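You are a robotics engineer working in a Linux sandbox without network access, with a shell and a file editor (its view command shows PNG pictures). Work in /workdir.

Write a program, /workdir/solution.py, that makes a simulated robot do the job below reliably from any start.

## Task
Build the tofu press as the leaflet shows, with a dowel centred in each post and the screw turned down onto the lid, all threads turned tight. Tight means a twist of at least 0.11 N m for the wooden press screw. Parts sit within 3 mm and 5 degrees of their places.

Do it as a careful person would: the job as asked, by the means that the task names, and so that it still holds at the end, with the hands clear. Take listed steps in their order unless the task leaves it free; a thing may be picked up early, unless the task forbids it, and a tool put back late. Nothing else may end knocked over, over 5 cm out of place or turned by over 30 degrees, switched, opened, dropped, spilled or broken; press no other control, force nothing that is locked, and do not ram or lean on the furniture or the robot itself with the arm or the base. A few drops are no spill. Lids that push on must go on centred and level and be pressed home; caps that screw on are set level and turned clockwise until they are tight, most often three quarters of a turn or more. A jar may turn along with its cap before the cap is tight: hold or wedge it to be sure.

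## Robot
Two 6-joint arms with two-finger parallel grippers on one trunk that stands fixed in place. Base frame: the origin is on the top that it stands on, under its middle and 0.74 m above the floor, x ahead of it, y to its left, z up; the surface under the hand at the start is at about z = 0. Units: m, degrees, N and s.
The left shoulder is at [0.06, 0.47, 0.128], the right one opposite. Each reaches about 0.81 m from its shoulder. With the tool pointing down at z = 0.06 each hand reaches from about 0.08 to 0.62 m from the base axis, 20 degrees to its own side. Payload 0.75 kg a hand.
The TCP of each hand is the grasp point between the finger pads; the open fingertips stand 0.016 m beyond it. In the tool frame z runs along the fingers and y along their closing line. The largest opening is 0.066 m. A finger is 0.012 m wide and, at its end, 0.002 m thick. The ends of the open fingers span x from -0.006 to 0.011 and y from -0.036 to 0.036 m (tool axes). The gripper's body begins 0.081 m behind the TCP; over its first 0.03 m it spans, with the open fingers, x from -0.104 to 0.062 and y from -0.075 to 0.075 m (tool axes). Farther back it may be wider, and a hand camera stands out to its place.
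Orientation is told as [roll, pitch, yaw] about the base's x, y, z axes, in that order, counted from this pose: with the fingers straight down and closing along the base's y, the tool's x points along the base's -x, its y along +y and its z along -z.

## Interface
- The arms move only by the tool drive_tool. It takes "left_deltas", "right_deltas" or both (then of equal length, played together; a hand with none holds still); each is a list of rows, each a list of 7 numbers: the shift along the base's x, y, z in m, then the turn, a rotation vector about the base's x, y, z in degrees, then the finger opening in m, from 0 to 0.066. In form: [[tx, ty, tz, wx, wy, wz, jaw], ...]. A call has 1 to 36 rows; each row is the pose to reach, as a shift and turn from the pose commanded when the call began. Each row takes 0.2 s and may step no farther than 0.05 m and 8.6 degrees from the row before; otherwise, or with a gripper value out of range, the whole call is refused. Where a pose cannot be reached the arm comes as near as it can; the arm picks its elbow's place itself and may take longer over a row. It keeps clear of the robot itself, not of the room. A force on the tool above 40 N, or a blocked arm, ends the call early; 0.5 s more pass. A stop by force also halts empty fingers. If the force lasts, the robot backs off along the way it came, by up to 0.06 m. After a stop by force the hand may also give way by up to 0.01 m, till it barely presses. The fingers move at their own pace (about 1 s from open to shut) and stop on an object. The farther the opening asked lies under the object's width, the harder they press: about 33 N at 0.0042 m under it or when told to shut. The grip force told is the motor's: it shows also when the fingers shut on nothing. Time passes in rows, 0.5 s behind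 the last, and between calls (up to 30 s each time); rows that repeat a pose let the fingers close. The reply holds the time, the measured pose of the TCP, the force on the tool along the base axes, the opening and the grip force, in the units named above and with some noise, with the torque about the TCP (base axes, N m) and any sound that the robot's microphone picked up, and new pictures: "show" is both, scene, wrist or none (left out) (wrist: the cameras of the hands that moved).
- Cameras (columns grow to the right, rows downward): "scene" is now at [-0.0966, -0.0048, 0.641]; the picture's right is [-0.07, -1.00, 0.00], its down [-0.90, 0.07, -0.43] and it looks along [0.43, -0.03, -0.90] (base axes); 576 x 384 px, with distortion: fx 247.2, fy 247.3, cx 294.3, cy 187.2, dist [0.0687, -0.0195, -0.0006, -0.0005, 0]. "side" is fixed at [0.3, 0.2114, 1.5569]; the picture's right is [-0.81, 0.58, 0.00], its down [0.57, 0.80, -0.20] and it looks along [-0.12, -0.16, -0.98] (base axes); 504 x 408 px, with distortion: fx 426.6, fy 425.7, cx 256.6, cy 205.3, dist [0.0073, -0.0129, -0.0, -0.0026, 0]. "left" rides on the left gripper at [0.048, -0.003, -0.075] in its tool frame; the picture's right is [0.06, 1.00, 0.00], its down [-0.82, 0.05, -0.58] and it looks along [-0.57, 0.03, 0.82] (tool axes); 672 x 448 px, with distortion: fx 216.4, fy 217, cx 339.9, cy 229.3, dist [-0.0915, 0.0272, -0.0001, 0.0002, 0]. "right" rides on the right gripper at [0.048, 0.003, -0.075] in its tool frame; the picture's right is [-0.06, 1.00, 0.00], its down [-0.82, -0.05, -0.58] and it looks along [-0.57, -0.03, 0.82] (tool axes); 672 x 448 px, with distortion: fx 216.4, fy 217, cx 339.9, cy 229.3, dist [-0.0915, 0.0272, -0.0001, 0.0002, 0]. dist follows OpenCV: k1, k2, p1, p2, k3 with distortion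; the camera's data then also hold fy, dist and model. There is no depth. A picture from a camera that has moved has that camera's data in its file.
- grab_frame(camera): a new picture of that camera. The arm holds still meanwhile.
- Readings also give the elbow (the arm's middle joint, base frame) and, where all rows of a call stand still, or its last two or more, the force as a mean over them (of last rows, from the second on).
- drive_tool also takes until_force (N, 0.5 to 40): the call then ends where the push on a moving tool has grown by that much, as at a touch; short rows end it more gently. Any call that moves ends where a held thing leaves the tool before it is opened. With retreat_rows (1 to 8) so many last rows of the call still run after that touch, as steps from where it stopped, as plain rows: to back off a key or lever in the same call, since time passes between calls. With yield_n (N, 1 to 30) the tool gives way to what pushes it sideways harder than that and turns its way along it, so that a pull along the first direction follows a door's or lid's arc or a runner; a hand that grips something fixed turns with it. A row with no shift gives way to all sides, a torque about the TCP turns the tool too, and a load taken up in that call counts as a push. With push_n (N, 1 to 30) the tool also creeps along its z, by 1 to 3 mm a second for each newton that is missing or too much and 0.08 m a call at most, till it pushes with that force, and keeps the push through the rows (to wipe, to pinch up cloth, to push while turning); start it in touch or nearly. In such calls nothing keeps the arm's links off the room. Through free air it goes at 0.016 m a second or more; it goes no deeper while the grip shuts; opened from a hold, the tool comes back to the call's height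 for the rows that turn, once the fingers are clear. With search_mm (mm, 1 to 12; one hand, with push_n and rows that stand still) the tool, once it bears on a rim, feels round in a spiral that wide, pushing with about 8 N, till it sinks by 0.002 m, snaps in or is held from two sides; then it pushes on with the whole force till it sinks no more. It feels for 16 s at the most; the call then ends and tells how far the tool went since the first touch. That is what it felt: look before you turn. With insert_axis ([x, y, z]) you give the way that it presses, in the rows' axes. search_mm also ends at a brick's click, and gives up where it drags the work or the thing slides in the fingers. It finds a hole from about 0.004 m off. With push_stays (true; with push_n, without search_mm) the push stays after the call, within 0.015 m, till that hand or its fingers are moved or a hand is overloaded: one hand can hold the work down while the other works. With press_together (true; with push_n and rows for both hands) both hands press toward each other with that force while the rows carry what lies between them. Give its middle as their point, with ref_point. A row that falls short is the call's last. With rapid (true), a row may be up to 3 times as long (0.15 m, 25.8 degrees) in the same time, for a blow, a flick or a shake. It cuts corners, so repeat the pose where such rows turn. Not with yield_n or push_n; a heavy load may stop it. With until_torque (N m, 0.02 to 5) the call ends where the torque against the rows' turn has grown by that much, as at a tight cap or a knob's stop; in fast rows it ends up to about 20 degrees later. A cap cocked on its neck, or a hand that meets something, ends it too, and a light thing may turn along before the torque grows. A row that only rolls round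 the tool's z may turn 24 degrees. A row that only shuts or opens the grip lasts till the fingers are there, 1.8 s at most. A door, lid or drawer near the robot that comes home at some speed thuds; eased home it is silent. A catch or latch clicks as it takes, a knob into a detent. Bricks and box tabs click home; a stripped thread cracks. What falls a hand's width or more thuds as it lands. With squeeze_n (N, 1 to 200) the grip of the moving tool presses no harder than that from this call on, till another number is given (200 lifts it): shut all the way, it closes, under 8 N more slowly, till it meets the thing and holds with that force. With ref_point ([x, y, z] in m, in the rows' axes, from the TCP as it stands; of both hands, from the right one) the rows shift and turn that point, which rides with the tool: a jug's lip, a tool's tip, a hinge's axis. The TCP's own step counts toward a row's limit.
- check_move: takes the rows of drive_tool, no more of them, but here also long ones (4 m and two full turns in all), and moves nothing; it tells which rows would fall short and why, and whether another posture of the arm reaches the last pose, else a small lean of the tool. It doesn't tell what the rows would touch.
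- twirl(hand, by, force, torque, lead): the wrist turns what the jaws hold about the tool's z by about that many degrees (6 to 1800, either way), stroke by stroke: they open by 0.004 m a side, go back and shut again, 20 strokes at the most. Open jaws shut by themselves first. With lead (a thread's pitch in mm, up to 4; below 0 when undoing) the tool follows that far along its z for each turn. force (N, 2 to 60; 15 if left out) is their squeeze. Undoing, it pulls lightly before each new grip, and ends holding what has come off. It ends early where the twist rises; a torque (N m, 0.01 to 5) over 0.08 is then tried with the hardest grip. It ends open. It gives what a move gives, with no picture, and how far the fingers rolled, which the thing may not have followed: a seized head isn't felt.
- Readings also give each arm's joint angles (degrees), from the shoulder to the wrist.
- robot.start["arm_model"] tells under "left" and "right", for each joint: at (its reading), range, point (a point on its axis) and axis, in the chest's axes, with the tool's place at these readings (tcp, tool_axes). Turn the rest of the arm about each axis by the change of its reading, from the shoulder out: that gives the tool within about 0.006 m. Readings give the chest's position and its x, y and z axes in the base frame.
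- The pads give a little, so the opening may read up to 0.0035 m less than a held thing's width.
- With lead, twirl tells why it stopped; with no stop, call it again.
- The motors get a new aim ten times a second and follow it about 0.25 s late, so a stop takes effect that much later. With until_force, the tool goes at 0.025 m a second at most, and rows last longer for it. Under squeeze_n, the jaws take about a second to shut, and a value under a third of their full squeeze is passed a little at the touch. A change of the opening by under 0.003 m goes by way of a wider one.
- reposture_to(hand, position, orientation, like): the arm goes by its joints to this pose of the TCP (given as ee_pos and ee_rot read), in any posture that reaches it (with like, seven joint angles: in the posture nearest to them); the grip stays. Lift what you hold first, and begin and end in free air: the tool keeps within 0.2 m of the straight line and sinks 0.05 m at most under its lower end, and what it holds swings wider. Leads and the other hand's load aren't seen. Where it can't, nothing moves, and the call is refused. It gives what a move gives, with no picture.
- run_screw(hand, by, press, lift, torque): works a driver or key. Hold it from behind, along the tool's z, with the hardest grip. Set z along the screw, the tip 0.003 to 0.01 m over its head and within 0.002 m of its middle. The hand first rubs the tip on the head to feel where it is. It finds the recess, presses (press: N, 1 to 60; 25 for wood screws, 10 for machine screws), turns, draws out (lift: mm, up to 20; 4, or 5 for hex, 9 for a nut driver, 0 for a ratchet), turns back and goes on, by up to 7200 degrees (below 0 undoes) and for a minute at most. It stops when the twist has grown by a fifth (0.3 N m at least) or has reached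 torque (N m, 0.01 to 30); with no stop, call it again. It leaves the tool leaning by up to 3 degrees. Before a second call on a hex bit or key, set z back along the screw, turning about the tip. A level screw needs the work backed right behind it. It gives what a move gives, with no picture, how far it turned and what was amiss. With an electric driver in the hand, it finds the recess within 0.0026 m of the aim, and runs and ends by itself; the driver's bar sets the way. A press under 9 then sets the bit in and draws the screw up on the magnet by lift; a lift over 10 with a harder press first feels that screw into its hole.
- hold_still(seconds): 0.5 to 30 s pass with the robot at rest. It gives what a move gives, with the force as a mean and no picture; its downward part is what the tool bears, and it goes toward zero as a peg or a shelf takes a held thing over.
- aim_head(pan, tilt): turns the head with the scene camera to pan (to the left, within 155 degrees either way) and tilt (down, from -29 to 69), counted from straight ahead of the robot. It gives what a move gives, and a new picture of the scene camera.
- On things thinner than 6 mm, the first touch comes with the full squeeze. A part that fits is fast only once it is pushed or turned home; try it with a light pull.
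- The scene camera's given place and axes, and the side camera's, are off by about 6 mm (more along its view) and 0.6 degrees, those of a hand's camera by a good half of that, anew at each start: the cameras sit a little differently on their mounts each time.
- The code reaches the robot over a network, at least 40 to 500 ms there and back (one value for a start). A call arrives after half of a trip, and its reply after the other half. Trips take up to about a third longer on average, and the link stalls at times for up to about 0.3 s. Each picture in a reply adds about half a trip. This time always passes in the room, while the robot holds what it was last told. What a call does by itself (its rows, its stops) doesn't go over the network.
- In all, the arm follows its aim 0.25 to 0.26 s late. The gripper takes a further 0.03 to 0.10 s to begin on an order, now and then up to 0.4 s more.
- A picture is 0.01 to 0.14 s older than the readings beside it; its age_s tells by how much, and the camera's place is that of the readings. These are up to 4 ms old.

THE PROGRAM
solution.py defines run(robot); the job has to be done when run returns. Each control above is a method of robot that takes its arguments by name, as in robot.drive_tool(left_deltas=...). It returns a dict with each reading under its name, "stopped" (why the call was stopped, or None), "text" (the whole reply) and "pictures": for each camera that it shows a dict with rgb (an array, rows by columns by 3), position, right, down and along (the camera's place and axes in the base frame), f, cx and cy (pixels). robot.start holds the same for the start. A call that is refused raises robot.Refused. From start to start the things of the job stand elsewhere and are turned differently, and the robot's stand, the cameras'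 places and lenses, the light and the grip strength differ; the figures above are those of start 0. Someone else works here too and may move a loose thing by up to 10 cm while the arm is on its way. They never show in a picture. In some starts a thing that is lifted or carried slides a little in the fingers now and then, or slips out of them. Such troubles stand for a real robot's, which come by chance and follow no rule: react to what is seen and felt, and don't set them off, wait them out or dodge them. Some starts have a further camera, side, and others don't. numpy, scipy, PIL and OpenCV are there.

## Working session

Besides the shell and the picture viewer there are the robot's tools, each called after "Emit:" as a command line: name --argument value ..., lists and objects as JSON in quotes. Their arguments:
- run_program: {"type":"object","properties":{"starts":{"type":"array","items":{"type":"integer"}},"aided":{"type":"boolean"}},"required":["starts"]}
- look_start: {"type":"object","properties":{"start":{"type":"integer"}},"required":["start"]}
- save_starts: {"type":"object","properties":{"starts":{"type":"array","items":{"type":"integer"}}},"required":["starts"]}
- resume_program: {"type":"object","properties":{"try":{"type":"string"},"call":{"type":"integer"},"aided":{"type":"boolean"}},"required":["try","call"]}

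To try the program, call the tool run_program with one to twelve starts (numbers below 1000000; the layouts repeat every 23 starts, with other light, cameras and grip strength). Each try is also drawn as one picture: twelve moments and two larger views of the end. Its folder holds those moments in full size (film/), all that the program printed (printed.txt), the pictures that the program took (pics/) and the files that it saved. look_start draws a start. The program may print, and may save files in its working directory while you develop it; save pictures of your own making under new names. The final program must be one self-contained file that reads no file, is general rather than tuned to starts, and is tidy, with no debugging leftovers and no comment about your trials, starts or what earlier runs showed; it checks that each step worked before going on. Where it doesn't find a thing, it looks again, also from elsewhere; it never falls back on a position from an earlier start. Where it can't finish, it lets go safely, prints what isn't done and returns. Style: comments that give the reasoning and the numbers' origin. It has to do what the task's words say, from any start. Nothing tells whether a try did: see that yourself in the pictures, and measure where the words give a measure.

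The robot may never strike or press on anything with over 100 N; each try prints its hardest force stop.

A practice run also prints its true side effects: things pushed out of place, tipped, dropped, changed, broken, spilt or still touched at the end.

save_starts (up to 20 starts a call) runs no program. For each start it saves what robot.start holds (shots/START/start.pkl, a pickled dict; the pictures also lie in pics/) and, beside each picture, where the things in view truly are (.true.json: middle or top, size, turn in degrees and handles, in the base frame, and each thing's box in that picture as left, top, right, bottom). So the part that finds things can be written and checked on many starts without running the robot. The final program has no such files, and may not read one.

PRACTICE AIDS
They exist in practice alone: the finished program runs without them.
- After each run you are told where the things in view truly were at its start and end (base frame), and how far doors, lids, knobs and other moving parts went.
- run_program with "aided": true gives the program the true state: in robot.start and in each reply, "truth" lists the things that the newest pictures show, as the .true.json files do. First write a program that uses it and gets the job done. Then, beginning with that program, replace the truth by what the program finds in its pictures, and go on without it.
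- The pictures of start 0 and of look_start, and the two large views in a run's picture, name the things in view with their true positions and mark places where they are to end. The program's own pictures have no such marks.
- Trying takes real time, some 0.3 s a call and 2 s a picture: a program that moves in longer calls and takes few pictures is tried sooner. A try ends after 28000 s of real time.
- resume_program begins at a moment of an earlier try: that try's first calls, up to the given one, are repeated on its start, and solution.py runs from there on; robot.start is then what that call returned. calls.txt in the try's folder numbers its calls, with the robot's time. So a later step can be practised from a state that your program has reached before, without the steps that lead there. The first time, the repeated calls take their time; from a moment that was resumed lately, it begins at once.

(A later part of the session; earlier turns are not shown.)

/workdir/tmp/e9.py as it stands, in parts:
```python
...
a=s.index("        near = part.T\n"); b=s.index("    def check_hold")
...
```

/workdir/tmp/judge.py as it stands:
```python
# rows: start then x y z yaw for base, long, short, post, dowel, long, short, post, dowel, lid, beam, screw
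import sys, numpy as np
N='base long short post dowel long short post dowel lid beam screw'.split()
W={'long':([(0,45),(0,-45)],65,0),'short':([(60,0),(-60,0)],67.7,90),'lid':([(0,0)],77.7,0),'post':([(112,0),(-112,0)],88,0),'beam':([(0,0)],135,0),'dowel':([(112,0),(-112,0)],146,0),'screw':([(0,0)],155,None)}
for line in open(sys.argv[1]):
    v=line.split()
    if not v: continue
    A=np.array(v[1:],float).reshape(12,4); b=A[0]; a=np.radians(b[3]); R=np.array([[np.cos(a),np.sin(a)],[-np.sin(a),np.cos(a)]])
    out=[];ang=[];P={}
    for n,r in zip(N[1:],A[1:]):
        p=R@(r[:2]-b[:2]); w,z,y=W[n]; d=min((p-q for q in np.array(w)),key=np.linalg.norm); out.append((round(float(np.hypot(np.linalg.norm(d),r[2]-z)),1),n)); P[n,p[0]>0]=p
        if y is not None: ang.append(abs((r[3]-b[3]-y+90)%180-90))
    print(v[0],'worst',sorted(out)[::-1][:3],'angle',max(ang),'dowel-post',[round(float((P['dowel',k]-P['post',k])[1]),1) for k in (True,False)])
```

View /workdir/runs/037_start160/film.png

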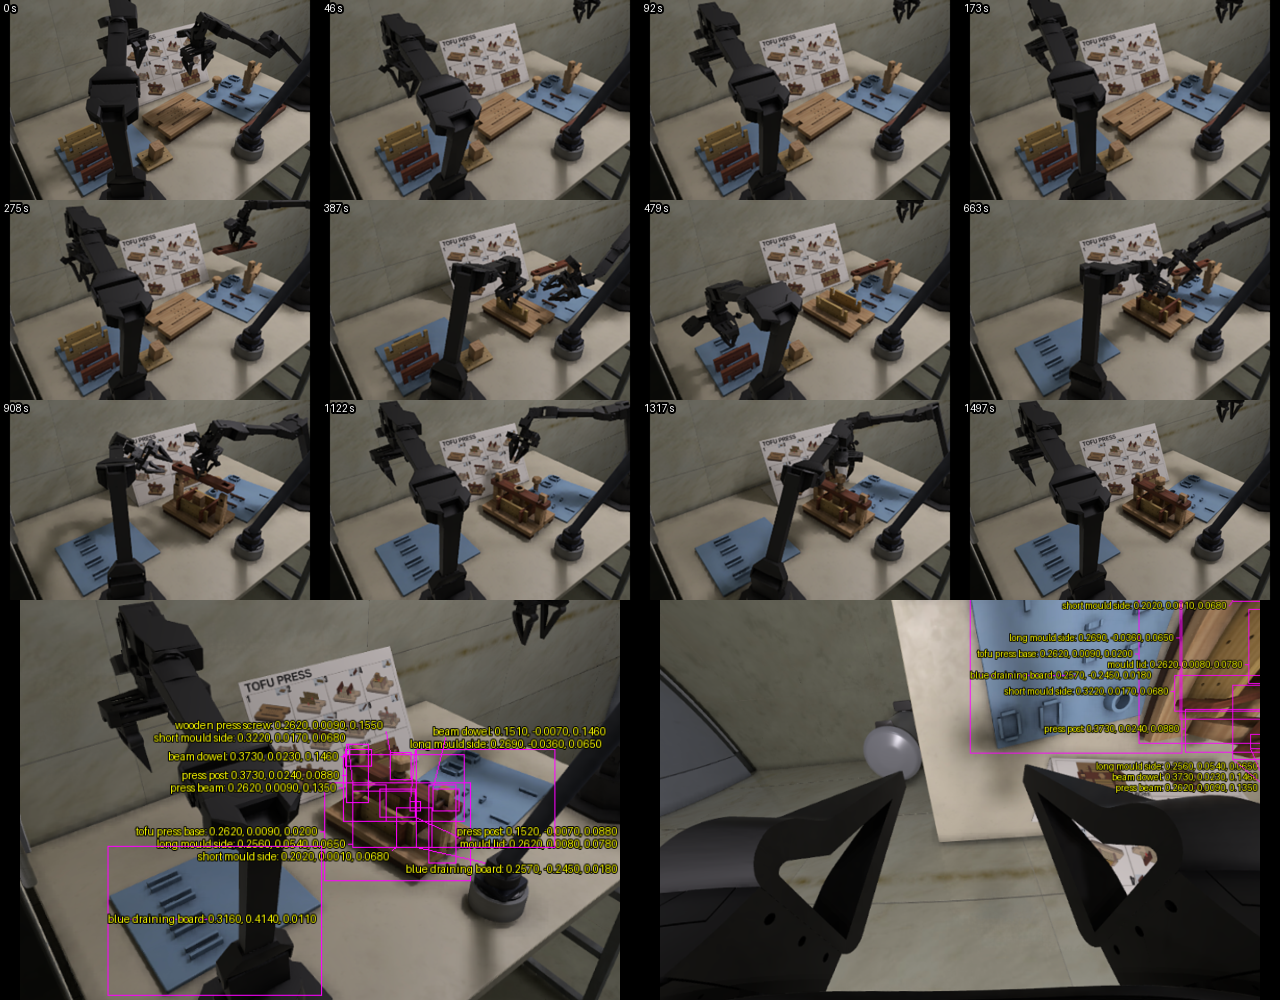

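Emit:
run_program --starts '[172,173,174,175,176,177,178,179,180,181,182]' --aided false

```text
start 172: the program ran to its end; ended at 1655 s after 824 calls; force stops 0; side effects: none; picture: runs/038_start172/film.png
truly, at the start (base frame, m): tofu press base middle [0.378, 0.007, 0.02], turned -89.0 degrees; long mould side middle [0.462, 0.43, 0.04], turned -94.0 degrees; short mould side middle [0.338, 0.449, 0.038], turned -94.0 degrees; press post middle [0.337, -0.274, 0.092], turned 120.0 degrees; beam dowel middle [0.252, -0.198, 0.024], turned -89.0 degrees; long mould side middle [0.402, 0.434, 0.04], turned -94.0 degrees; short mould side middle [0.278, 0.454, 0.038], turned -94.0 degrees; press post middle [0.575, -0.329, 0.082], turned 61.0 degrees; beam dowel middle [0.254, -0.268, 0.024], turned -89.0 degrees; mould lid middle [0.135, 0.112, 0.038], turned -90.0 degrees; press beam middle [0.135, -0.125, 0.025], turned -81.0 degrees; wooden press screw middle [0.525, -0.475, 0.039], turned 69.0 degrees; blue draining board middle [0.363, 0.382, 0.011], turned -94.0 degrees; blue draining board middle [0.269, -0.299, 0.018], turned -89.0 degrees; tofu press leaflet middle [0.629, 0.05, 0.133], turned -91.0 degrees
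truly, at the end (base frame, m): tofu press base middle [0.248, -0.003, 0.02], turned 1.0 degrees; long mould side middle [0.249, -0.048, 0.065], turned 1.0 degrees; short mould side middle [0.187, -0.003, 0.068], turned 91.0 degrees; press post middle [0.136, -0.006, 0.088], turned -178.0 degrees; beam dowel middle [0.36, 0.0, 0.146], turned -178.0 degrees; long mould side middle [0.247, 0.042, 0.065], turned 1.0 degrees; short mould side middle [0.308, -0.001, 0.068], turned -89.0 degrees; press post middle [0.359, 0.0, 0.088], turned -179.0 degrees; beam dowel middle [0.137, -0.005, 0.146], turned -178.0 degrees; mould lid middle [0.247, -0.002, 0.078], turned -178.0 degrees; press beam middle [0.247, -0.003, 0.135], turned 1.0 degrees; wooden press screw middle [0.247, -0.003, 0.155], turned 127.0 degrees; blue draining board middle [0.363, 0.382, 0.011], turned -94.0 degrees; blue draining board middle [0.269, -0.298, 0.018], turned -89.0 degrees
trouble: the lid isn't where it was
The press is built and its screw is tight.

start 173: the program ran to its end; ended at 1193 s after 692 calls; force stops 0; side effects: none; picture: runs/038_start173/film.png
truly, at the start (base frame, m): tofu press base middle [0.213, 0.058, 0.02], turned 104.0 degrees; long mould side middle [0.409, 0.475, 0.04], turned -81.0 degrees; short mould side middle [0.284, 0.465, 0.038], turned -81.0 degrees; press post middle [0.138, -0.167, 0.082], turned 159.0 degrees; beam dowel middle [0.34, -0.229, 0.024], turned -90.0 degrees; long mould side middle [0.349, 0.466, 0.04], turned -81.0 degrees; short mould side middle [0.224, 0.456, 0.038], turned -81.0 degrees; press post middle [0.348, -0.436, 0.092], turned 69.0 degrees; beam dowel middle [0.34, -0.299, 0.024], turned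 -90.0 degrees; mould lid middle [0.421, 0.06, 0.038], turned -63.0 degrees; press beam middle [0.52, -0.364, 0.015], turned 88.0 degrees; wooden press screw middle [0.409, -0.507, 0.039], turned -17.0 degrees; blue draining board middle [0.355, -0.33, 0.018], turned -90.0 degrees; blue draining board middle [0.323, 0.406, 0.011], turned -81.0 degrees
truly, at the end (base frame, m): tofu press base middle [0.24, -0.007, 0.02], turned -179.0 degrees; long mould side middle [0.24, 0.038, 0.065], turned 1.0 degrees; short mould side middle [0.181, -0.008, 0.068], turned 91.0 degrees; press post middle [0.129, -0.009, 0.088], turned -178.0 degrees; beam dowel middle [0.128, -0.009, 0.146], turned 1.0 degrees; long mould side middle [0.241, -0.052, 0.065], turned 1.0 degrees; short mould side middle [0.301, -0.007, 0.068], turned 91.0 degrees; press post middle [0.352, -0.005, 0.088], turned -178.0 degrees; beam dowel middle [0.352, -0.006, 0.146], turned 1.0 degrees; mould lid middle [0.241, -0.007, 0.078], turned 1.0 degrees; press beam middle [0.24, -0.007, 0.135], turned -179.0 degrees; wooden press screw middle [0.24, -0.007, 0.155], turned 69.0 degrees; blue draining board middle [0.323, 0.406, 0.011], turned -81.0 degrees; blue draining board middle [0.355, -0.33, 0.018], turned -90.0 degrees
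The press is built and its screw is tight.

start 174: the program ran to its end; ended at 1393 s after 732 calls; force stops 0; side effects: none; picture: runs/038_start174/film.png
truly, at the start (base frame, m): tofu press base middle [0.306, 0.032, 0.02], turned 149.0 degrees; long mould side middle [0.43, 0.461, 0.04], turned -88.0 degrees; short mould side middle [0.305, 0.467, 0.038], turned -88.0 degrees; press post middle [0.596, -0.316, 0.082], turned -56.0 degrees; beam dowel middle [0.334, -0.271, 0.024], turned -96.0 degrees; long mould side middle [0.37, 0.459, 0.04], turned -88.0 degrees; short mould side middle [0.245, 0.465, 0.038], turned -88.0 degrees; press post middle [0.529, -0.282, 0.082], turned -92.0 degrees; beam dowel middle [0.326, -0.34, 0.024], turned -96.0 degrees; mould lid middle [0.596, 0.338, 0.038], turned -122.0 degrees; press beam middle [0.202, -0.332, 0.027], turned 95.0 degrees; wooden press screw middle [0.36, -0.446, 0.049], turned 109.0 degrees; blue draining board middle [0.337, 0.403, 0.011], turned -88.0 degrees; tofu press leaflet middle [0.627, -0.021, 0.133], turned -92.0 degrees; blue draining board middle [0.338, -0.373, 0.018], turned -96.0 degrees
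truly, at the end (base frame, m): tofu press base middle [0.247, -0.013, 0.02], turned -180.0 degrees; long mould side middle [0.247, 0.032, 0.065], turned 1.0 degrees; short mould side middle [0.187, -0.013, 0.068], turned -90.0 degrees; press post middle [0.135, -0.013, 0.088], turned 0.0 degrees; beam dowel middle [0.136, -0.013, 0.146], turned 180.0 degrees; long mould side middle [0.248, -0.058, 0.065], turned -180.0 degrees; short mould side middle [0.308, -0.013, 0.068], turned 90.0 degrees; press post middle [0.359, -0.012, 0.088], turned 1.0 degrees; beam dowel middle [0.358, -0.012, 0.146], turned -180.0 degrees; mould lid middle [0.247, -0.012, 0.078], turned -179.0 degrees; press beam middle [0.247, -0.012, 0.135], turned 180.0 degrees; wooden press screw middle [0.247, -0.012, 0.155], turned 70.0 degrees; blue draining board middle [0.338, 0.403, 0.011], turned -88.0 degrees; blue draining board middle [0.338, -0.373, 0.018], turned -96.0 degrees
The press is built and its screw is tight.

start 175: the program ran to its end; ended at 1344 s after 767 calls; force stops 0; side effects: none; picture: runs/038_start175/film.png
truly, at the start (base frame, m): tofu press base middle [0.199, 0.077, 0.02], turned -96.0 degrees; long mould side middle [0.416, 0.473, 0.04], turned -97.0 degrees; short mould side middle [0.293, 0.497, 0.038], turned -97.0 degrees; press post middle [0.362, -0.085, 0.082], turned -128.0 degrees; beam dowel middle [0.34, -0.179, 0.024], turned -90.0 degrees; long mould side middle [0.357, 0.48, 0.04], turned -97.0 degrees; short mould side middle [0.234, 0.504, 0.038], turned -97.0 degrees; press post middle [0.314, -0.424, 0.092], turned -16.0 degrees; beam dowel middle [0.34, -0.249, 0.024], turned -90.0 degrees; mould lid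 middle [0.39, 0.081, 0.038], turned 27.0 degrees; press beam middle [0.226, -0.222, 0.031], turned 102.0 degrees; wooden press screw middle [0.504, -0.453, 0.039], turned 30.0 degrees; blue draining board middle [0.355, -0.28, 0.018], turned -90.0 degrees; blue draining board middle [0.316, 0.429, 0.011], turned -97.0 degrees; tofu press leaflet middle [0.6, 0.116, 0.133], turned -98.0 degrees
truly, at the end (base frame, m): tofu press base middle [0.25, -0.01, 0.02], turned 176.0 degrees; long mould side middle [0.253, 0.034, 0.065], turned 176.0 degrees; short mould side middle [0.19, -0.007, 0.068], turned -94.0 degrees; press post middle [0.139, -0.002, 0.088], turned -4.0 degrees; beam dowel middle [0.14, -0.002, 0.146], turned -4.0 degrees; long mould side middle [0.247, -0.056, 0.065], turned -4.0 degrees; short mould side middle [0.31, -0.015, 0.068], turned 86.0 degrees; press post middle [0.363, -0.018, 0.088], turned -6.0 degrees; beam dowel middle [0.363, -0.018, 0.146], turned -5.0 degrees; mould lid middle [0.25, -0.01, 0.078], turned -4.0 degrees; press beam middle [0.251, -0.01, 0.135], turned 176.0 degrees; wooden press screw middle [0.251, -0.01, 0.155], turned 1.0 degrees; blue draining board middle [0.316, 0.429, 0.011], turned -96.0 degrees; blue draining board middle [0.355, -0.28, 0.018], turned -90.0 degrees
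The press is built and its screw is tight.

start 176: the program ran to its end; ended at 1500 s after 884 calls; force stops 0; side effects: none; picture: runs/038_start176/film.png
truly, at the start (base frame, m): tofu press base middle [0.403, 0.042, 0.02], turned 99.0 degrees; long mould side middle [0.396, 0.441, 0.04], turned -100.0 degrees; short mould side middle [0.275, 0.473, 0.038], turned -100.0 degrees; press post middle [0.628, -0.426, 0.082], turned -108.0 degrees; beam dowel middle [0.333, -0.27, 0.024], turned -87.0 degrees; long mould side middle [0.337, 0.452, 0.04], turned -100.0 degrees; short mould side middle [0.216, 0.484, 0.038], turned -100.0 degrees; press post middle [0.602, -0.348, 0.013], turned -110.0 degrees; beam dowel middle [0.337, -0.34, 0.024], turned -87.0 degrees; mould lid middle [0.328, 0.251, 0.048], turned 3.0 degrees; press beam middle [0.198, -0.258, 0.021], turned -99.0 degrees; wooden press screw middle [0.364, -0.406, 0.049], turned 22.0 degrees; blue draining board middle [0.293, 0.404, 0.011], turned -100.0 degrees; tofu press leaflet middle [0.63, 0.028, 0.133], turned -91.0 degrees; blue draining board middle [0.353, -0.37, 0.018], turned -87.0 degrees
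truly, at the end (base frame, m): tofu press base middle [0.253, -0.017, 0.02], turned 178.0 degrees; long mould side middle [0.251, -0.062, 0.065], turned -2.0 degrees; short mould side middle [0.193, -0.014, 0.068], turned 88.0 degrees; press post middle [0.365, -0.02, 0.088], turned -2.0 degrees; beam dowel middle [0.141, -0.013, 0.146], turned -2.0 degrees; long mould side middle [0.254, 0.028, 0.065], turned -2.0 degrees; short mould side middle [0.313, -0.019, 0.068], turned -92.0 degrees; press post middle [0.141, -0.013, 0.088], turned -2.0 degrees; beam dowel middle [0.364, -0.02, 0.146], turned -1.0 degrees; mould lid middle [0.253, -0.016, 0.078], turned 178.0 degrees; press beam middle [0.252, -0.016, 0.135], turned 178.0 degrees; wooden press screw middle [0.252, -0.016, 0.155], turned 125.0 degrees; blue draining board middle [0.292, 0.404, 0.011], turned -100.0 degrees; blue draining board middle [0.353, -0.37, 0.018], turned -87.0 degrees
trouble: the post doesn't find its way in
The press is built and its screw is tight.

start 177: the program ran to its end; ended at 1178 s after 683 calls; force stops 0; side effects: none; picture: runs/038_start177/film.png
truly, at the start (base frame, m): tofu press base middle [0.288, 0.029, 0.02], turned -64.0 degrees; long mould side middle [0.417, 0.469, 0.04], turned -87.0 degrees; short mould side middle [0.291, 0.472, 0.038], turned -87.0 degrees; press post middle [0.543, -0.372, 0.082], turned -66.0 degrees; beam dowel middle [0.34, -0.229, 0.024], turned -90.0 degrees; long mould side middle [0.357, 0.465, 0.04], turned -87.0 degrees; short mould side middle [0.231, 0.468, 0.038], turned -87.0 degrees; press post middle [0.367, -0.436, 0.092], turned -130.0 degrees; beam dowel middle [0.34, -0.299, 0.024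], turned -90.0 degrees; mould lid middle [0.267, 0.333, 0.048], turned 176.0 degrees; press beam middle [0.195, -0.338, 0.021], turned -82.0 degrees; wooden press screw middle [0.385, -0.516, 0.039], turned -138.0 degrees; blue draining board middle [0.325, 0.408, 0.011], turned -87.0 degrees; tofu press leaflet middle [0.618, 0.032, 0.133], turned -89.0 degrees; blue draining board middle [0.355, -0.33, 0.018], turned -90.0 degrees
truly, at the end (base frame, m): tofu press base middle [0.26, -0.003, 0.02], turned 1.0 degrees; long mould side middle [0.259, 0.042, 0.065], turned 1.0 degrees; short mould side middle [0.199, -0.004, 0.068], turned -90.0 degrees; press post middle [0.148, -0.004, 0.088], turned 1.0 degrees; beam dowel middle [0.371, -0.003, 0.146], turned -180.0 degrees; long mould side middle [0.259, -0.049, 0.065], turned 0.0 degrees; short mould side middle [0.319, -0.003, 0.068], turned 90.0 degrees; press post middle [0.372, -0.002, 0.088], turned 1.0 degrees; beam dowel middle [0.148, -0.004, 0.146], turned -178.0 degrees; mould lid middle [0.259, -0.002, 0.078], turned -179.0 degrees; press beam middle [0.259, -0.003, 0.135], turned 0.0 degrees; wooden press screw middle [0.259, -0.003, 0.155], turned -53.0 degrees; blue draining board middle [0.325, 0.408, 0.011], turned -87.0 degrees; blue draining board middle [0.355, -0.328, 0.018], turned -90.0 degrees
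The press is built and its screw is tight.

start 178: the program ran to its end; ended at 1212 s after 711 calls; force stops 0; side effects: none; picture: runs/038_start178/film.png
truly, at the start (base frame, m): tofu press base middle [0.218, 0.069, 0.02], turned 147.0 degrees; long mould side middle [0.401, 0.486, 0.04], turned -90.0 degrees; short mould side middle [0.276, 0.496, 0.038], turned -90.0 degrees; press post middle [0.377, -0.341, 0.092], turned -81.0 degrees; beam dowel middle [0.283, -0.171, 0.024], turned -85.0 degrees; long mould side middle [0.341, 0.486, 0.04], turned -90.0 degrees; short mould side middle [0.216, 0.496, 0.038], turned -90.0 degrees; press post middle [0.315, -0.333, 0.092], turned -84.0 degrees; beam dowel middle [0.289, -0.241, 0.024], turned -85.0 degrees; mould lid middle [0.203, 0.314, 0.048], turned -140.0 degrees; press beam middle [0.118, -0.246, 0.021], turned 71.0 degrees; wooden press screw middle [0.463, -0.287, 0.039], turned 110.0 degrees; blue draining board middle [0.306, -0.27, 0.018], turned -85.0 degrees; blue draining board middle [0.305, 0.431, 0.011], turned -90.0 degrees; tofu press leaflet middle [0.568, 0.058, 0.133], turned -91.0 degrees
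truly, at the end (base frame, m): tofu press base middle [0.247, -0.004, 0.02], turned -180.0 degrees; long mould side middle [0.247, -0.049, 0.065], turned 0.0 degrees; short mould side middle [0.188, -0.005, 0.068], turned -90.0 degrees; press post middle [0.135, -0.004, 0.088], turned 0.0 degrees; beam dowel middle [0.359, -0.004, 0.146], turned 0.0 degrees; long mould side middle [0.247, 0.041, 0.065], turned 0.0 degrees; short mould side middle [0.307, -0.005, 0.068], turned -90.0 degrees; press post middle [0.358, -0.004, 0.088], turned -179.0 degrees; beam dowel middle [0.134, -0.003, 0.146], turned 180.0 degrees; mould lid middle [0.246, -0.005, 0.078], turned 180.0 degrees; press beam middle [0.246, -0.004, 0.135], turned 180.0 degrees; wooden press screw middle [0.246, -0.004, 0.155], turned 127.0 degrees; blue draining board middle [0.303, 0.431, 0.011], turned -90.0 degrees; blue draining board middle [0.306, -0.27, 0.018], turned -85.0 degrees
The press is built and its screw is tight.

start 179: the program ran to its end; ended at 1463 s after 751 calls; force stops 0; side effects: none; picture: runs/038_start179/film.png
truly, at the start (base frame, m): tofu press base middle [0.305, 0.043, 0.02], turned -82.0 degrees; long mould side middle [0.413, 0.451, 0.04], turned -89.0 degrees; short mould side middle [0.287, 0.458, 0.038], turned -89.0 degrees; press post middle [0.335, -0.474, 0.092], turned 59.0 degrees; beam dowel middle [0.357, -0.229, 0.024], turned -92.0 degrees; long mould side middle [0.353, 0.45, 0.04], turned -89.0 degrees; short mould side middle [0.227, 0.457, 0.038], turned -89.0 degrees; press post middle [0.443, -0.309, 0.092], turned 151.0 degrees; beam dowel middle [0.355, -0.299, 0.024], turned -92.0 degrees; mould lid middle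 [0.158, 0.307, 0.043], turned -94.0 degrees; press beam middle [0.18, -0.345, 0.022], turned -11.0 degrees; wooden press screw middle [0.243, -0.135, 0.039], turned -6.0 degrees; blue draining board middle [0.319, 0.394, 0.011], turned -89.0 degrees; tofu press leaflet middle [0.599, 0.112, 0.133], turned -94.0 degrees; blue draining board middle [0.369, -0.33, 0.018], turned -92.0 degrees
truly, at the end (base frame, m): tofu press base middle [0.254, -0.01, 0.02], turned 2.0 degrees; long mould side middle [0.253, 0.035, 0.065], turned 2.0 degrees; short mould side middle [0.194, -0.012, 0.068], turned -88.0 degrees; press post middle [0.365, -0.007, 0.088], turned -178.0 degrees; beam dowel middle [0.366, -0.007, 0.146], turned 2.0 degrees; long mould side middle [0.256, -0.056, 0.065], turned -178.0 degrees; short mould side middle [0.315, -0.009, 0.068], turned 92.0 degrees; press post middle [0.142, -0.013, 0.088], turned -178.0 degrees; beam dowel middle [0.143, -0.013, 0.146], turned 2.0 degrees; mould lid middle [0.254, -0.01, 0.078], turned 2.0 degrees; press beam middle [0.254, -0.01, 0.135], turned -179.0 degrees; wooden press screw middle [0.254, -0.01, 0.155], turned 69.0 degrees; blue draining board middle [0.319, 0.394, 0.011], turned -89.0 degrees; blue draining board middle [0.369, -0.33, 0.018], turned -92.0 degrees
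The press is built and its screw is tight.

start 180: the program ran to its end; ended at 1303 s after 711 calls; force stops 0; side effects: none; picture: runs/038_start180/film.png
truly, at the start (base frame, m): tofu press base middle [0.325, 0.039, 0.02], turned 6.0 degrees; long mould side middle [0.379, 0.495, 0.04], turned -90.0 degrees; short mould side middle [0.254, 0.506, 0.038], turned -90.0 degrees; press post middle [0.235, -0.398, 0.092], turned 174.0 degrees; beam dowel middle [0.302, -0.188, 0.024], turned -93.0 degrees; long mould side middle [0.319, 0.495, 0.04], turned -90.0 degrees; short mould side middle [0.194, 0.506, 0.038], turned -90.0 degrees; press post middle [0.326, -0.426, 0.092], turned 157.0 degrees; beam dowel middle [0.299, -0.258, 0.024], turned -93.0 degrees; mould lid middle [0.084, 0.244, 0.038], turned -91.0 degrees; press beam middle [0.121, -0.214, 0.015], turned -101.0 degrees; wooden press screw middle [0.469, -0.306, 0.039], turned -173.0 degrees; blue draining board middle [0.283, 0.44, 0.011], turned -90.0 degrees; tofu press leaflet middle [0.58, 0.057, 0.133], turned -90.0 degrees; blue draining board middle [0.312, -0.289, 0.018], turned -93.0 degrees
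truly, at the end (base frame, m): tofu press base middle [0.254, -0.008, 0.02], turned -4.0 degrees; long mould side middle [0.257, 0.037, 0.065], turned 176.0 degrees; short mould side middle [0.194, -0.004, 0.068], turned -94.0 degrees; press post middle [0.142, 0.0, 0.088], turned 176.0 degrees; beam dowel middle [0.365, -0.016, 0.146], turned -4.0 degrees; long mould side middle [0.251, -0.053, 0.065], turned -4.0 degrees; short mould side middle [0.314, -0.012, 0.068], turned -94.0 degrees; press post middle [0.365, -0.015, 0.088], turned -4.0 degrees; beam dowel middle [0.142, 0.001, 0.146], turned -4.0 degrees; mould lid middle [0.254, -0.009, 0.078], turned -4.0 degrees; press beam middle [0.253, -0.008, 0.135], turned 176.0 degrees; wooden press screw middle [0.253, -0.008, 0.155], turned 120.0 degrees; blue draining board middle [0.283, 0.44, 0.011], turned -90.0 degrees; blue draining board middle [0.312, -0.289, 0.018], turned -93.0 degrees
The press is built and its screw is tight.

start 181: the program ran to its end; ended at 1605 s after 758 calls; force stops 0; side effects: none; picture: runs/038_start181/film.png
truly, at the start (base frame, m): tofu press base middle [0.4, -0.005, 0.02], turned -77.0 degrees; long mould side middle [0.455, 0.398, 0.04], turned -93.0 degrees; short mould side middle [0.331, 0.414, 0.038], turned -93.0 degrees; press post middle [0.437, -0.471, 0.092], turned -36.0 degrees; beam dowel middle [0.43, -0.287, 0.024], turned -100.0 degrees; long mould side middle [0.396, 0.401, 0.04], turned -93.0 degrees; short mould side middle [0.271, 0.417, 0.038], turned -93.0 degrees; press post middle [0.439, -0.399, 0.092], turned -75.0 degrees; beam dowel middle [0.418, -0.356, 0.024], turned -100.0 degrees; mould lid middle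 [0.293, 0.233, 0.048], turned -156.0 degrees; press beam middle [0.281, -0.313, 0.025], turned 96.0 degrees; wooden press screw middle [0.234, -0.076, 0.039], turned -175.0 degrees; blue draining board middle [0.358, 0.347, 0.011], turned -93.0 degrees; tofu press leaflet middle [0.63, 0.038, 0.133], turned -91.0 degrees; blue draining board middle [0.428, -0.389, 0.018], turned -100.0 degrees
truly, at the end (base frame, m): tofu press base middle [0.242, -0.006, 0.02], turned 4.0 degrees; long mould side middle [0.246, -0.051, 0.065], turned 4.0 degrees; short mould side middle [0.182, -0.009, 0.068], turned 94.0 degrees; press post middle [0.353, 0.002, 0.088], turned 4.0 degrees; beam dowel middle [0.353, 0.003, 0.146], turned 4.0 degrees; long mould side middle [0.239, 0.04, 0.065], turned 4.0 degrees; short mould side middle [0.303, -0.001, 0.068], turned 94.0 degrees; press post middle [0.131, -0.013, 0.088], turned 5.0 degrees; beam dowel middle [0.13, -0.014, 0.146], turned 4.0 degrees; mould lid middle [0.242, -0.005, 0.078], turned -176.0 degrees; press beam middle [0.241, -0.005, 0.135], turned 4.0 degrees; wooden press screw middle [0.241, -0.005, 0.155], turned 10.0 degrees; blue draining board middle [0.357, 0.347, 0.011], turned -93.0 degrees; blue draining board middle [0.428, -0.388, 0.018], turned -100.0 degrees
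trouble: the right arm has no free way
The press is built and its screw is tight.

start 182: the program ran to its end; ended at 1160 s after 640 calls; force stops 0; side effects: none; picture: runs/038_start182/film.png
truly, at the start (base frame, m): tofu press base middle [0.216, -0.038, 0.02], turned 180.0 degrees; long mould side middle [0.457, 0.43, 0.04], turned -97.0 degrees; short mould side middle [0.334, 0.454, 0.038], turned -97.0 degrees; press post middle [0.373, -0.357, 0.092], turned 38.0 degrees; beam dowel middle [0.35, -0.242, 0.024], turned -87.0 degrees; long mould side middle [0.398, 0.437, 0.04], turned -97.0 degrees; short mould side middle [0.275, 0.461, 0.038], turned -97.0 degrees; press post middle [0.169, -0.277, 0.082], turned 50.0 degrees; beam dowel middle [0.354, -0.312, 0.024], turned -87.0 degrees; mould lid middle [0.309, 0.277, 0.048], turned -52.0 degrees; press beam middle [0.271, -0.347, 0.033], turned -87.0 degrees; wooden press screw middle [0.397, -0.435, 0.049], turned -143.0 degrees; tofu press leaflet middle [0.625, 0.015, 0.133], turned -90.0 degrees; blue draining board middle [0.357, 0.386, 0.011], turned -97.0 degrees; blue draining board middle [0.37, -0.342, 0.018], turned -87.0 degrees
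truly, at the end (base frame, m): tofu press base middle [0.256, -0.005, 0.02], turned -179.0 degrees; long mould side middle [0.255, 0.04, 0.065], turned -180.0 degrees; short mould side middle [0.316, -0.005, 0.068], turned -89.0 degrees; press post middle [0.367, -0.004, 0.088], turned 1.0 degrees; beam dowel middle [0.367, -0.004, 0.146], turned 0.0 degrees; long mould side middle [0.256, -0.05, 0.065], turned 1.0 degrees; short mould side middle [0.196, -0.006, 0.068], turned 91.0 degrees; press post middle [0.144, -0.006, 0.088], turned -179.0 degrees; beam dowel middle [0.143, -0.005, 0.146], turned 1.0 degrees; mould lid middle [0.256, -0.005, 0.078], turned -180.0 degrees; press beam middle [0.255, -0.005, 0.135], turned 0.0 degrees; wooden press screw middle [0.255, -0.005, 0.155], turned 6.0 degrees; blue draining board middle [0.356, 0.386, 0.011], turned -97.0 degrees; blue draining board middle [0.37, -0.342, 0.018], turned -87.0 degrees
The press is built and its screw is tight.
```

```bash
cd /workdir; cat > tmp/e038.txt <<'EOF'
172 248 -3 20 1 249 -48 65 1 187 -3 68 91 136 -6 88 -178 360 0 146 -178 247 42 65 1 308 -1 68 -89 359 0 88 -179 137 -5 146 -178 247 -2 78 -178 247 -3 135 1 247 -3 155 127
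173 240 -7 20 -179 240 38 65 1 181 -8 68 91 129 -9 88 -178 128 -9 146 1 241 -52 65 1 301 -7 68 91 352 -5 88 -178 352 -6 146 1 241 -7 78 1 240 -7 135 -179 240 -7 155 69
174 247 -13 20 -180 247 32 65 1 187 -13 68 -90 135 -13 88 0 136 -13 146 180 248 -58 65 -180 308 -13 68 90 359 -12 88 1 358 -12 146 -180 247 -12 78 -179 247 -12 135 180 247 -12 155 70
175 250 -10 20 176 253 34 65 176 190 -7 68 -94 139 -2 88 -4 140 -2 146 -4 247 -56 65 -4 310 -15 68 86 363 -18 88 -6 363 -18 146 -5 250 -10 78 -4 251 -10 135 176 251 -10 155 1
176 253 -17 20 178 251 -62 65 -2 193 -14 68 88 365 -20 88 -2 141 -13 146 -2 254 28 65 -2 313 -19 68 -92 141 -13 88 -2 364 -20 146 -1 253 -16 78 178 252 -16 135 178 252 -16 155 125
177 260 -3 20 1 259 42 65 1 199 -4 68 -90 148 -4 88 1 371 -3 146 -180 259 -49 65 0 319 -3 68 90 372 -2 88 1 148 -4 146 -178 259 -2 78 -179 259 -3 135 0 259 -3 155 -53
178 247 -4 20 -180 247 -49 65 0 188 -5 68 -90 135 -4 88 0 359 -4 146 0 247 41 65 0 307 -5 68 -90 358 -4 88 -179 134 -3 146 180 246 -5 78 180 246 -4 135 180 246 -4 155 127
179 254 -10 20 2 253 35 65 2 194 -12 68 -88 365 -7 88 -178 366 -7 146 2 256 -56 65 -178 315 -9 68 92 142 -13 88 -178 143 -13 146 2 254 -10 78 2 254 -10 135 -179 254 -10 155 69
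180 254 -8 20 -4 257 37 65 176 194 -4 68 -94 142 0 88 176 365 -16 146 -4 251 -53 65 -4 314 -12 68 -94 365 -15 88 -4 142 1 146 -4 254 -9 78 -4 253 -8 135 176 253 -8 155 120
181 242 -6 20 4 246 -51 65 4 182 -9 68 94 353 2 88 4 353 3 146 4 239 40 65 4 303 -1 68 94 131 -13 88 5 130 -14 146 4 242 -5 78 -176 241 -5 135 4 241 -5 155 10
182 256 -5 20 -179 255 40 65 -180 316 -5 68 -89 367 -4 88 1 367 -4 146 0 256 -50 65 1 196 -6 68 91 144 -6 88 -179 143 -5 146 1 256 -5 78 -180 255 -5 135 0 255 -5 155 6
EOF
python3 tmp/judge.py tmp/e038.txt 2>&1 | tail -12 | cut -c1-160
cat > tmp/ends.py <<'EOF'
import glob,cv2,numpy as np
ims=[]
for d in sorted(glob.glob('/workdir/runs/03[78]_*')):
    im=cv2.imread(d+'/film.png')[400:600,970:1270].copy(); cv2.putText(im,d[-3:],(240,190),0,0.7,(0,255,255),2); ims.append(im)
ims+= [ims[0]*0]*(24-len(ims))
cv2.imwrite('/workdir/tmp/a.png',np.vstack([np.hstack(ims[k:k+4]) for k in range(0,24,4)]))
EOF
python3 tmp/ends.py; cmp solution.py final_037.py && cmp solution.py runs/038_start182/solution.py && echo "solution.py is the tested file"; grep -n -i -E "trial|\bstart [0-9]|layout|earlier run|\btries\b|debug|aided" solution.py | cut -c1-150; grep -n -E "^import|^from" solution.py; tail -3 runs/038_start182/calls.txt | cut -c1-200
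```

```text
172 worst [(1.5, 'short'), (1.4, 'post'), (1.4, 'lid')] angle 1.0 dowel-post [-0.0, 1.0]
173 worst [(1.5, 'short'), (1.0, 'short'), (1.0, 'post')] angle 1.0 dowel-post [-0.0, 1.0]
174 worst [(1.4, 'dowel'), (1.0, 'short'), (1.0, 'screw')] angle 1.0 dowel-post [0.0, -0.0]
175 worst [(1.7, 'dowel'), (1.3, 'post'), (1.3, 'dowel')] angle 2.0 dowel-post [-0.1, 0.0]
176 worst [(1.4, 'screw'), (1.4, 'beam'), (1.3, 'dowel')] angle 1.0 dowel-post [0.0, 0.0]
177 worst [(2.2, 'dowel'), (2.0, 'long'), (1.5, 'short')] angle 1.0 dowel-post [-1.0, 0.0]
178 worst [(1.4, 'short'), (1.4, 'lid'), (1.4, 'dowel')] angle 1.0 dowel-post [-1.0, 0.0]
179 worst [(1.5, 'short'), (1.3, 'post'), (1.3, 'dowel')] angle 1.0 dowel-post [-0.0, -0.0]
180 worst [(1.2, 'dowel'), (1.1, 'post'), (1.0, 'screw')] angle 0.0 dowel-post [-1.0, 1.0]
181 worst [(1.4, 'short'), (1.4, 'screw'), (1.4, 'dowel')] angle 1.0 dowel-post [1.0, -0.9]
182 worst [(2.2, 'dowel'), (1.4, 'post'), (1.4, 'dowel')] angle 1.0 dowel-post [-1.0, 0.0]
solution.py is the tested file
737:            # A joint that is already pulled harder keeps its lead, so that repeated tries add up.
920:        tries = ((base_in_view(view, base.shape), view) for view in views if view.arm is arm)
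921:        sights += itertools.islice((sight for sight in tries if sight[0] is not None), 4)
1206:    """Tries a fit's look-alikes: the part turned over, slid along its length or rolled about it."""
12:import copy
13:import itertools
14:import math
16:import cv2
17:import numpy as np
18:from numpy.linalg import inv
19:from scipy import ndimage
20:from scipy.spatial import cKDTree
21:from scipy.spatial.transform import Rotation
638 1154.6 s drive_tool
639 1154.8 s grab_frame
640 1159.6 s drive_tool
```

View /workdir/tmp/a.png

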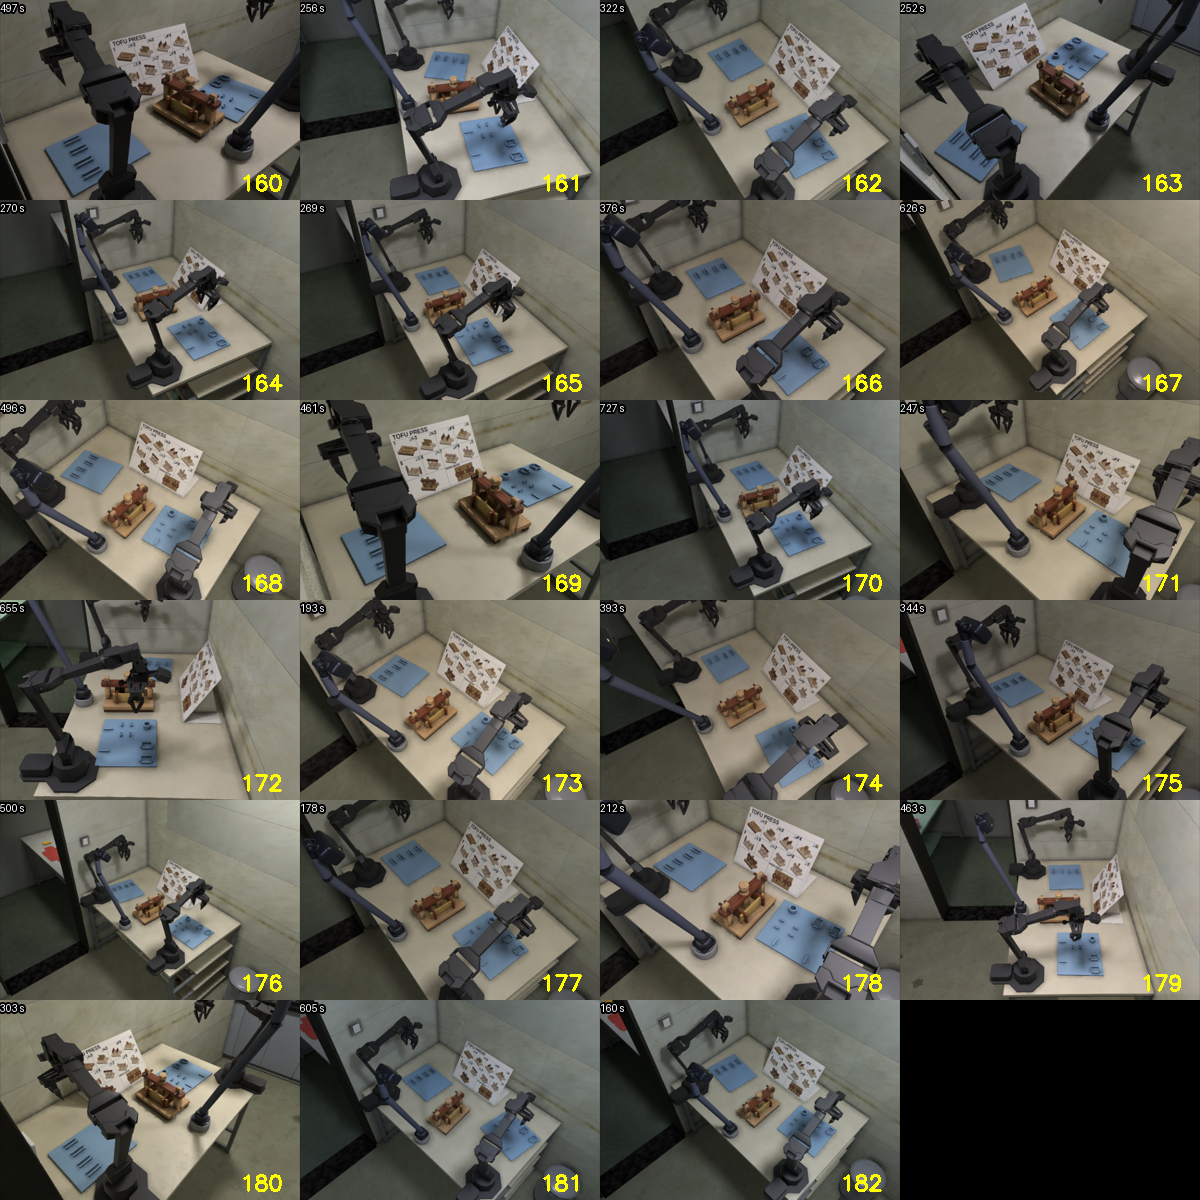

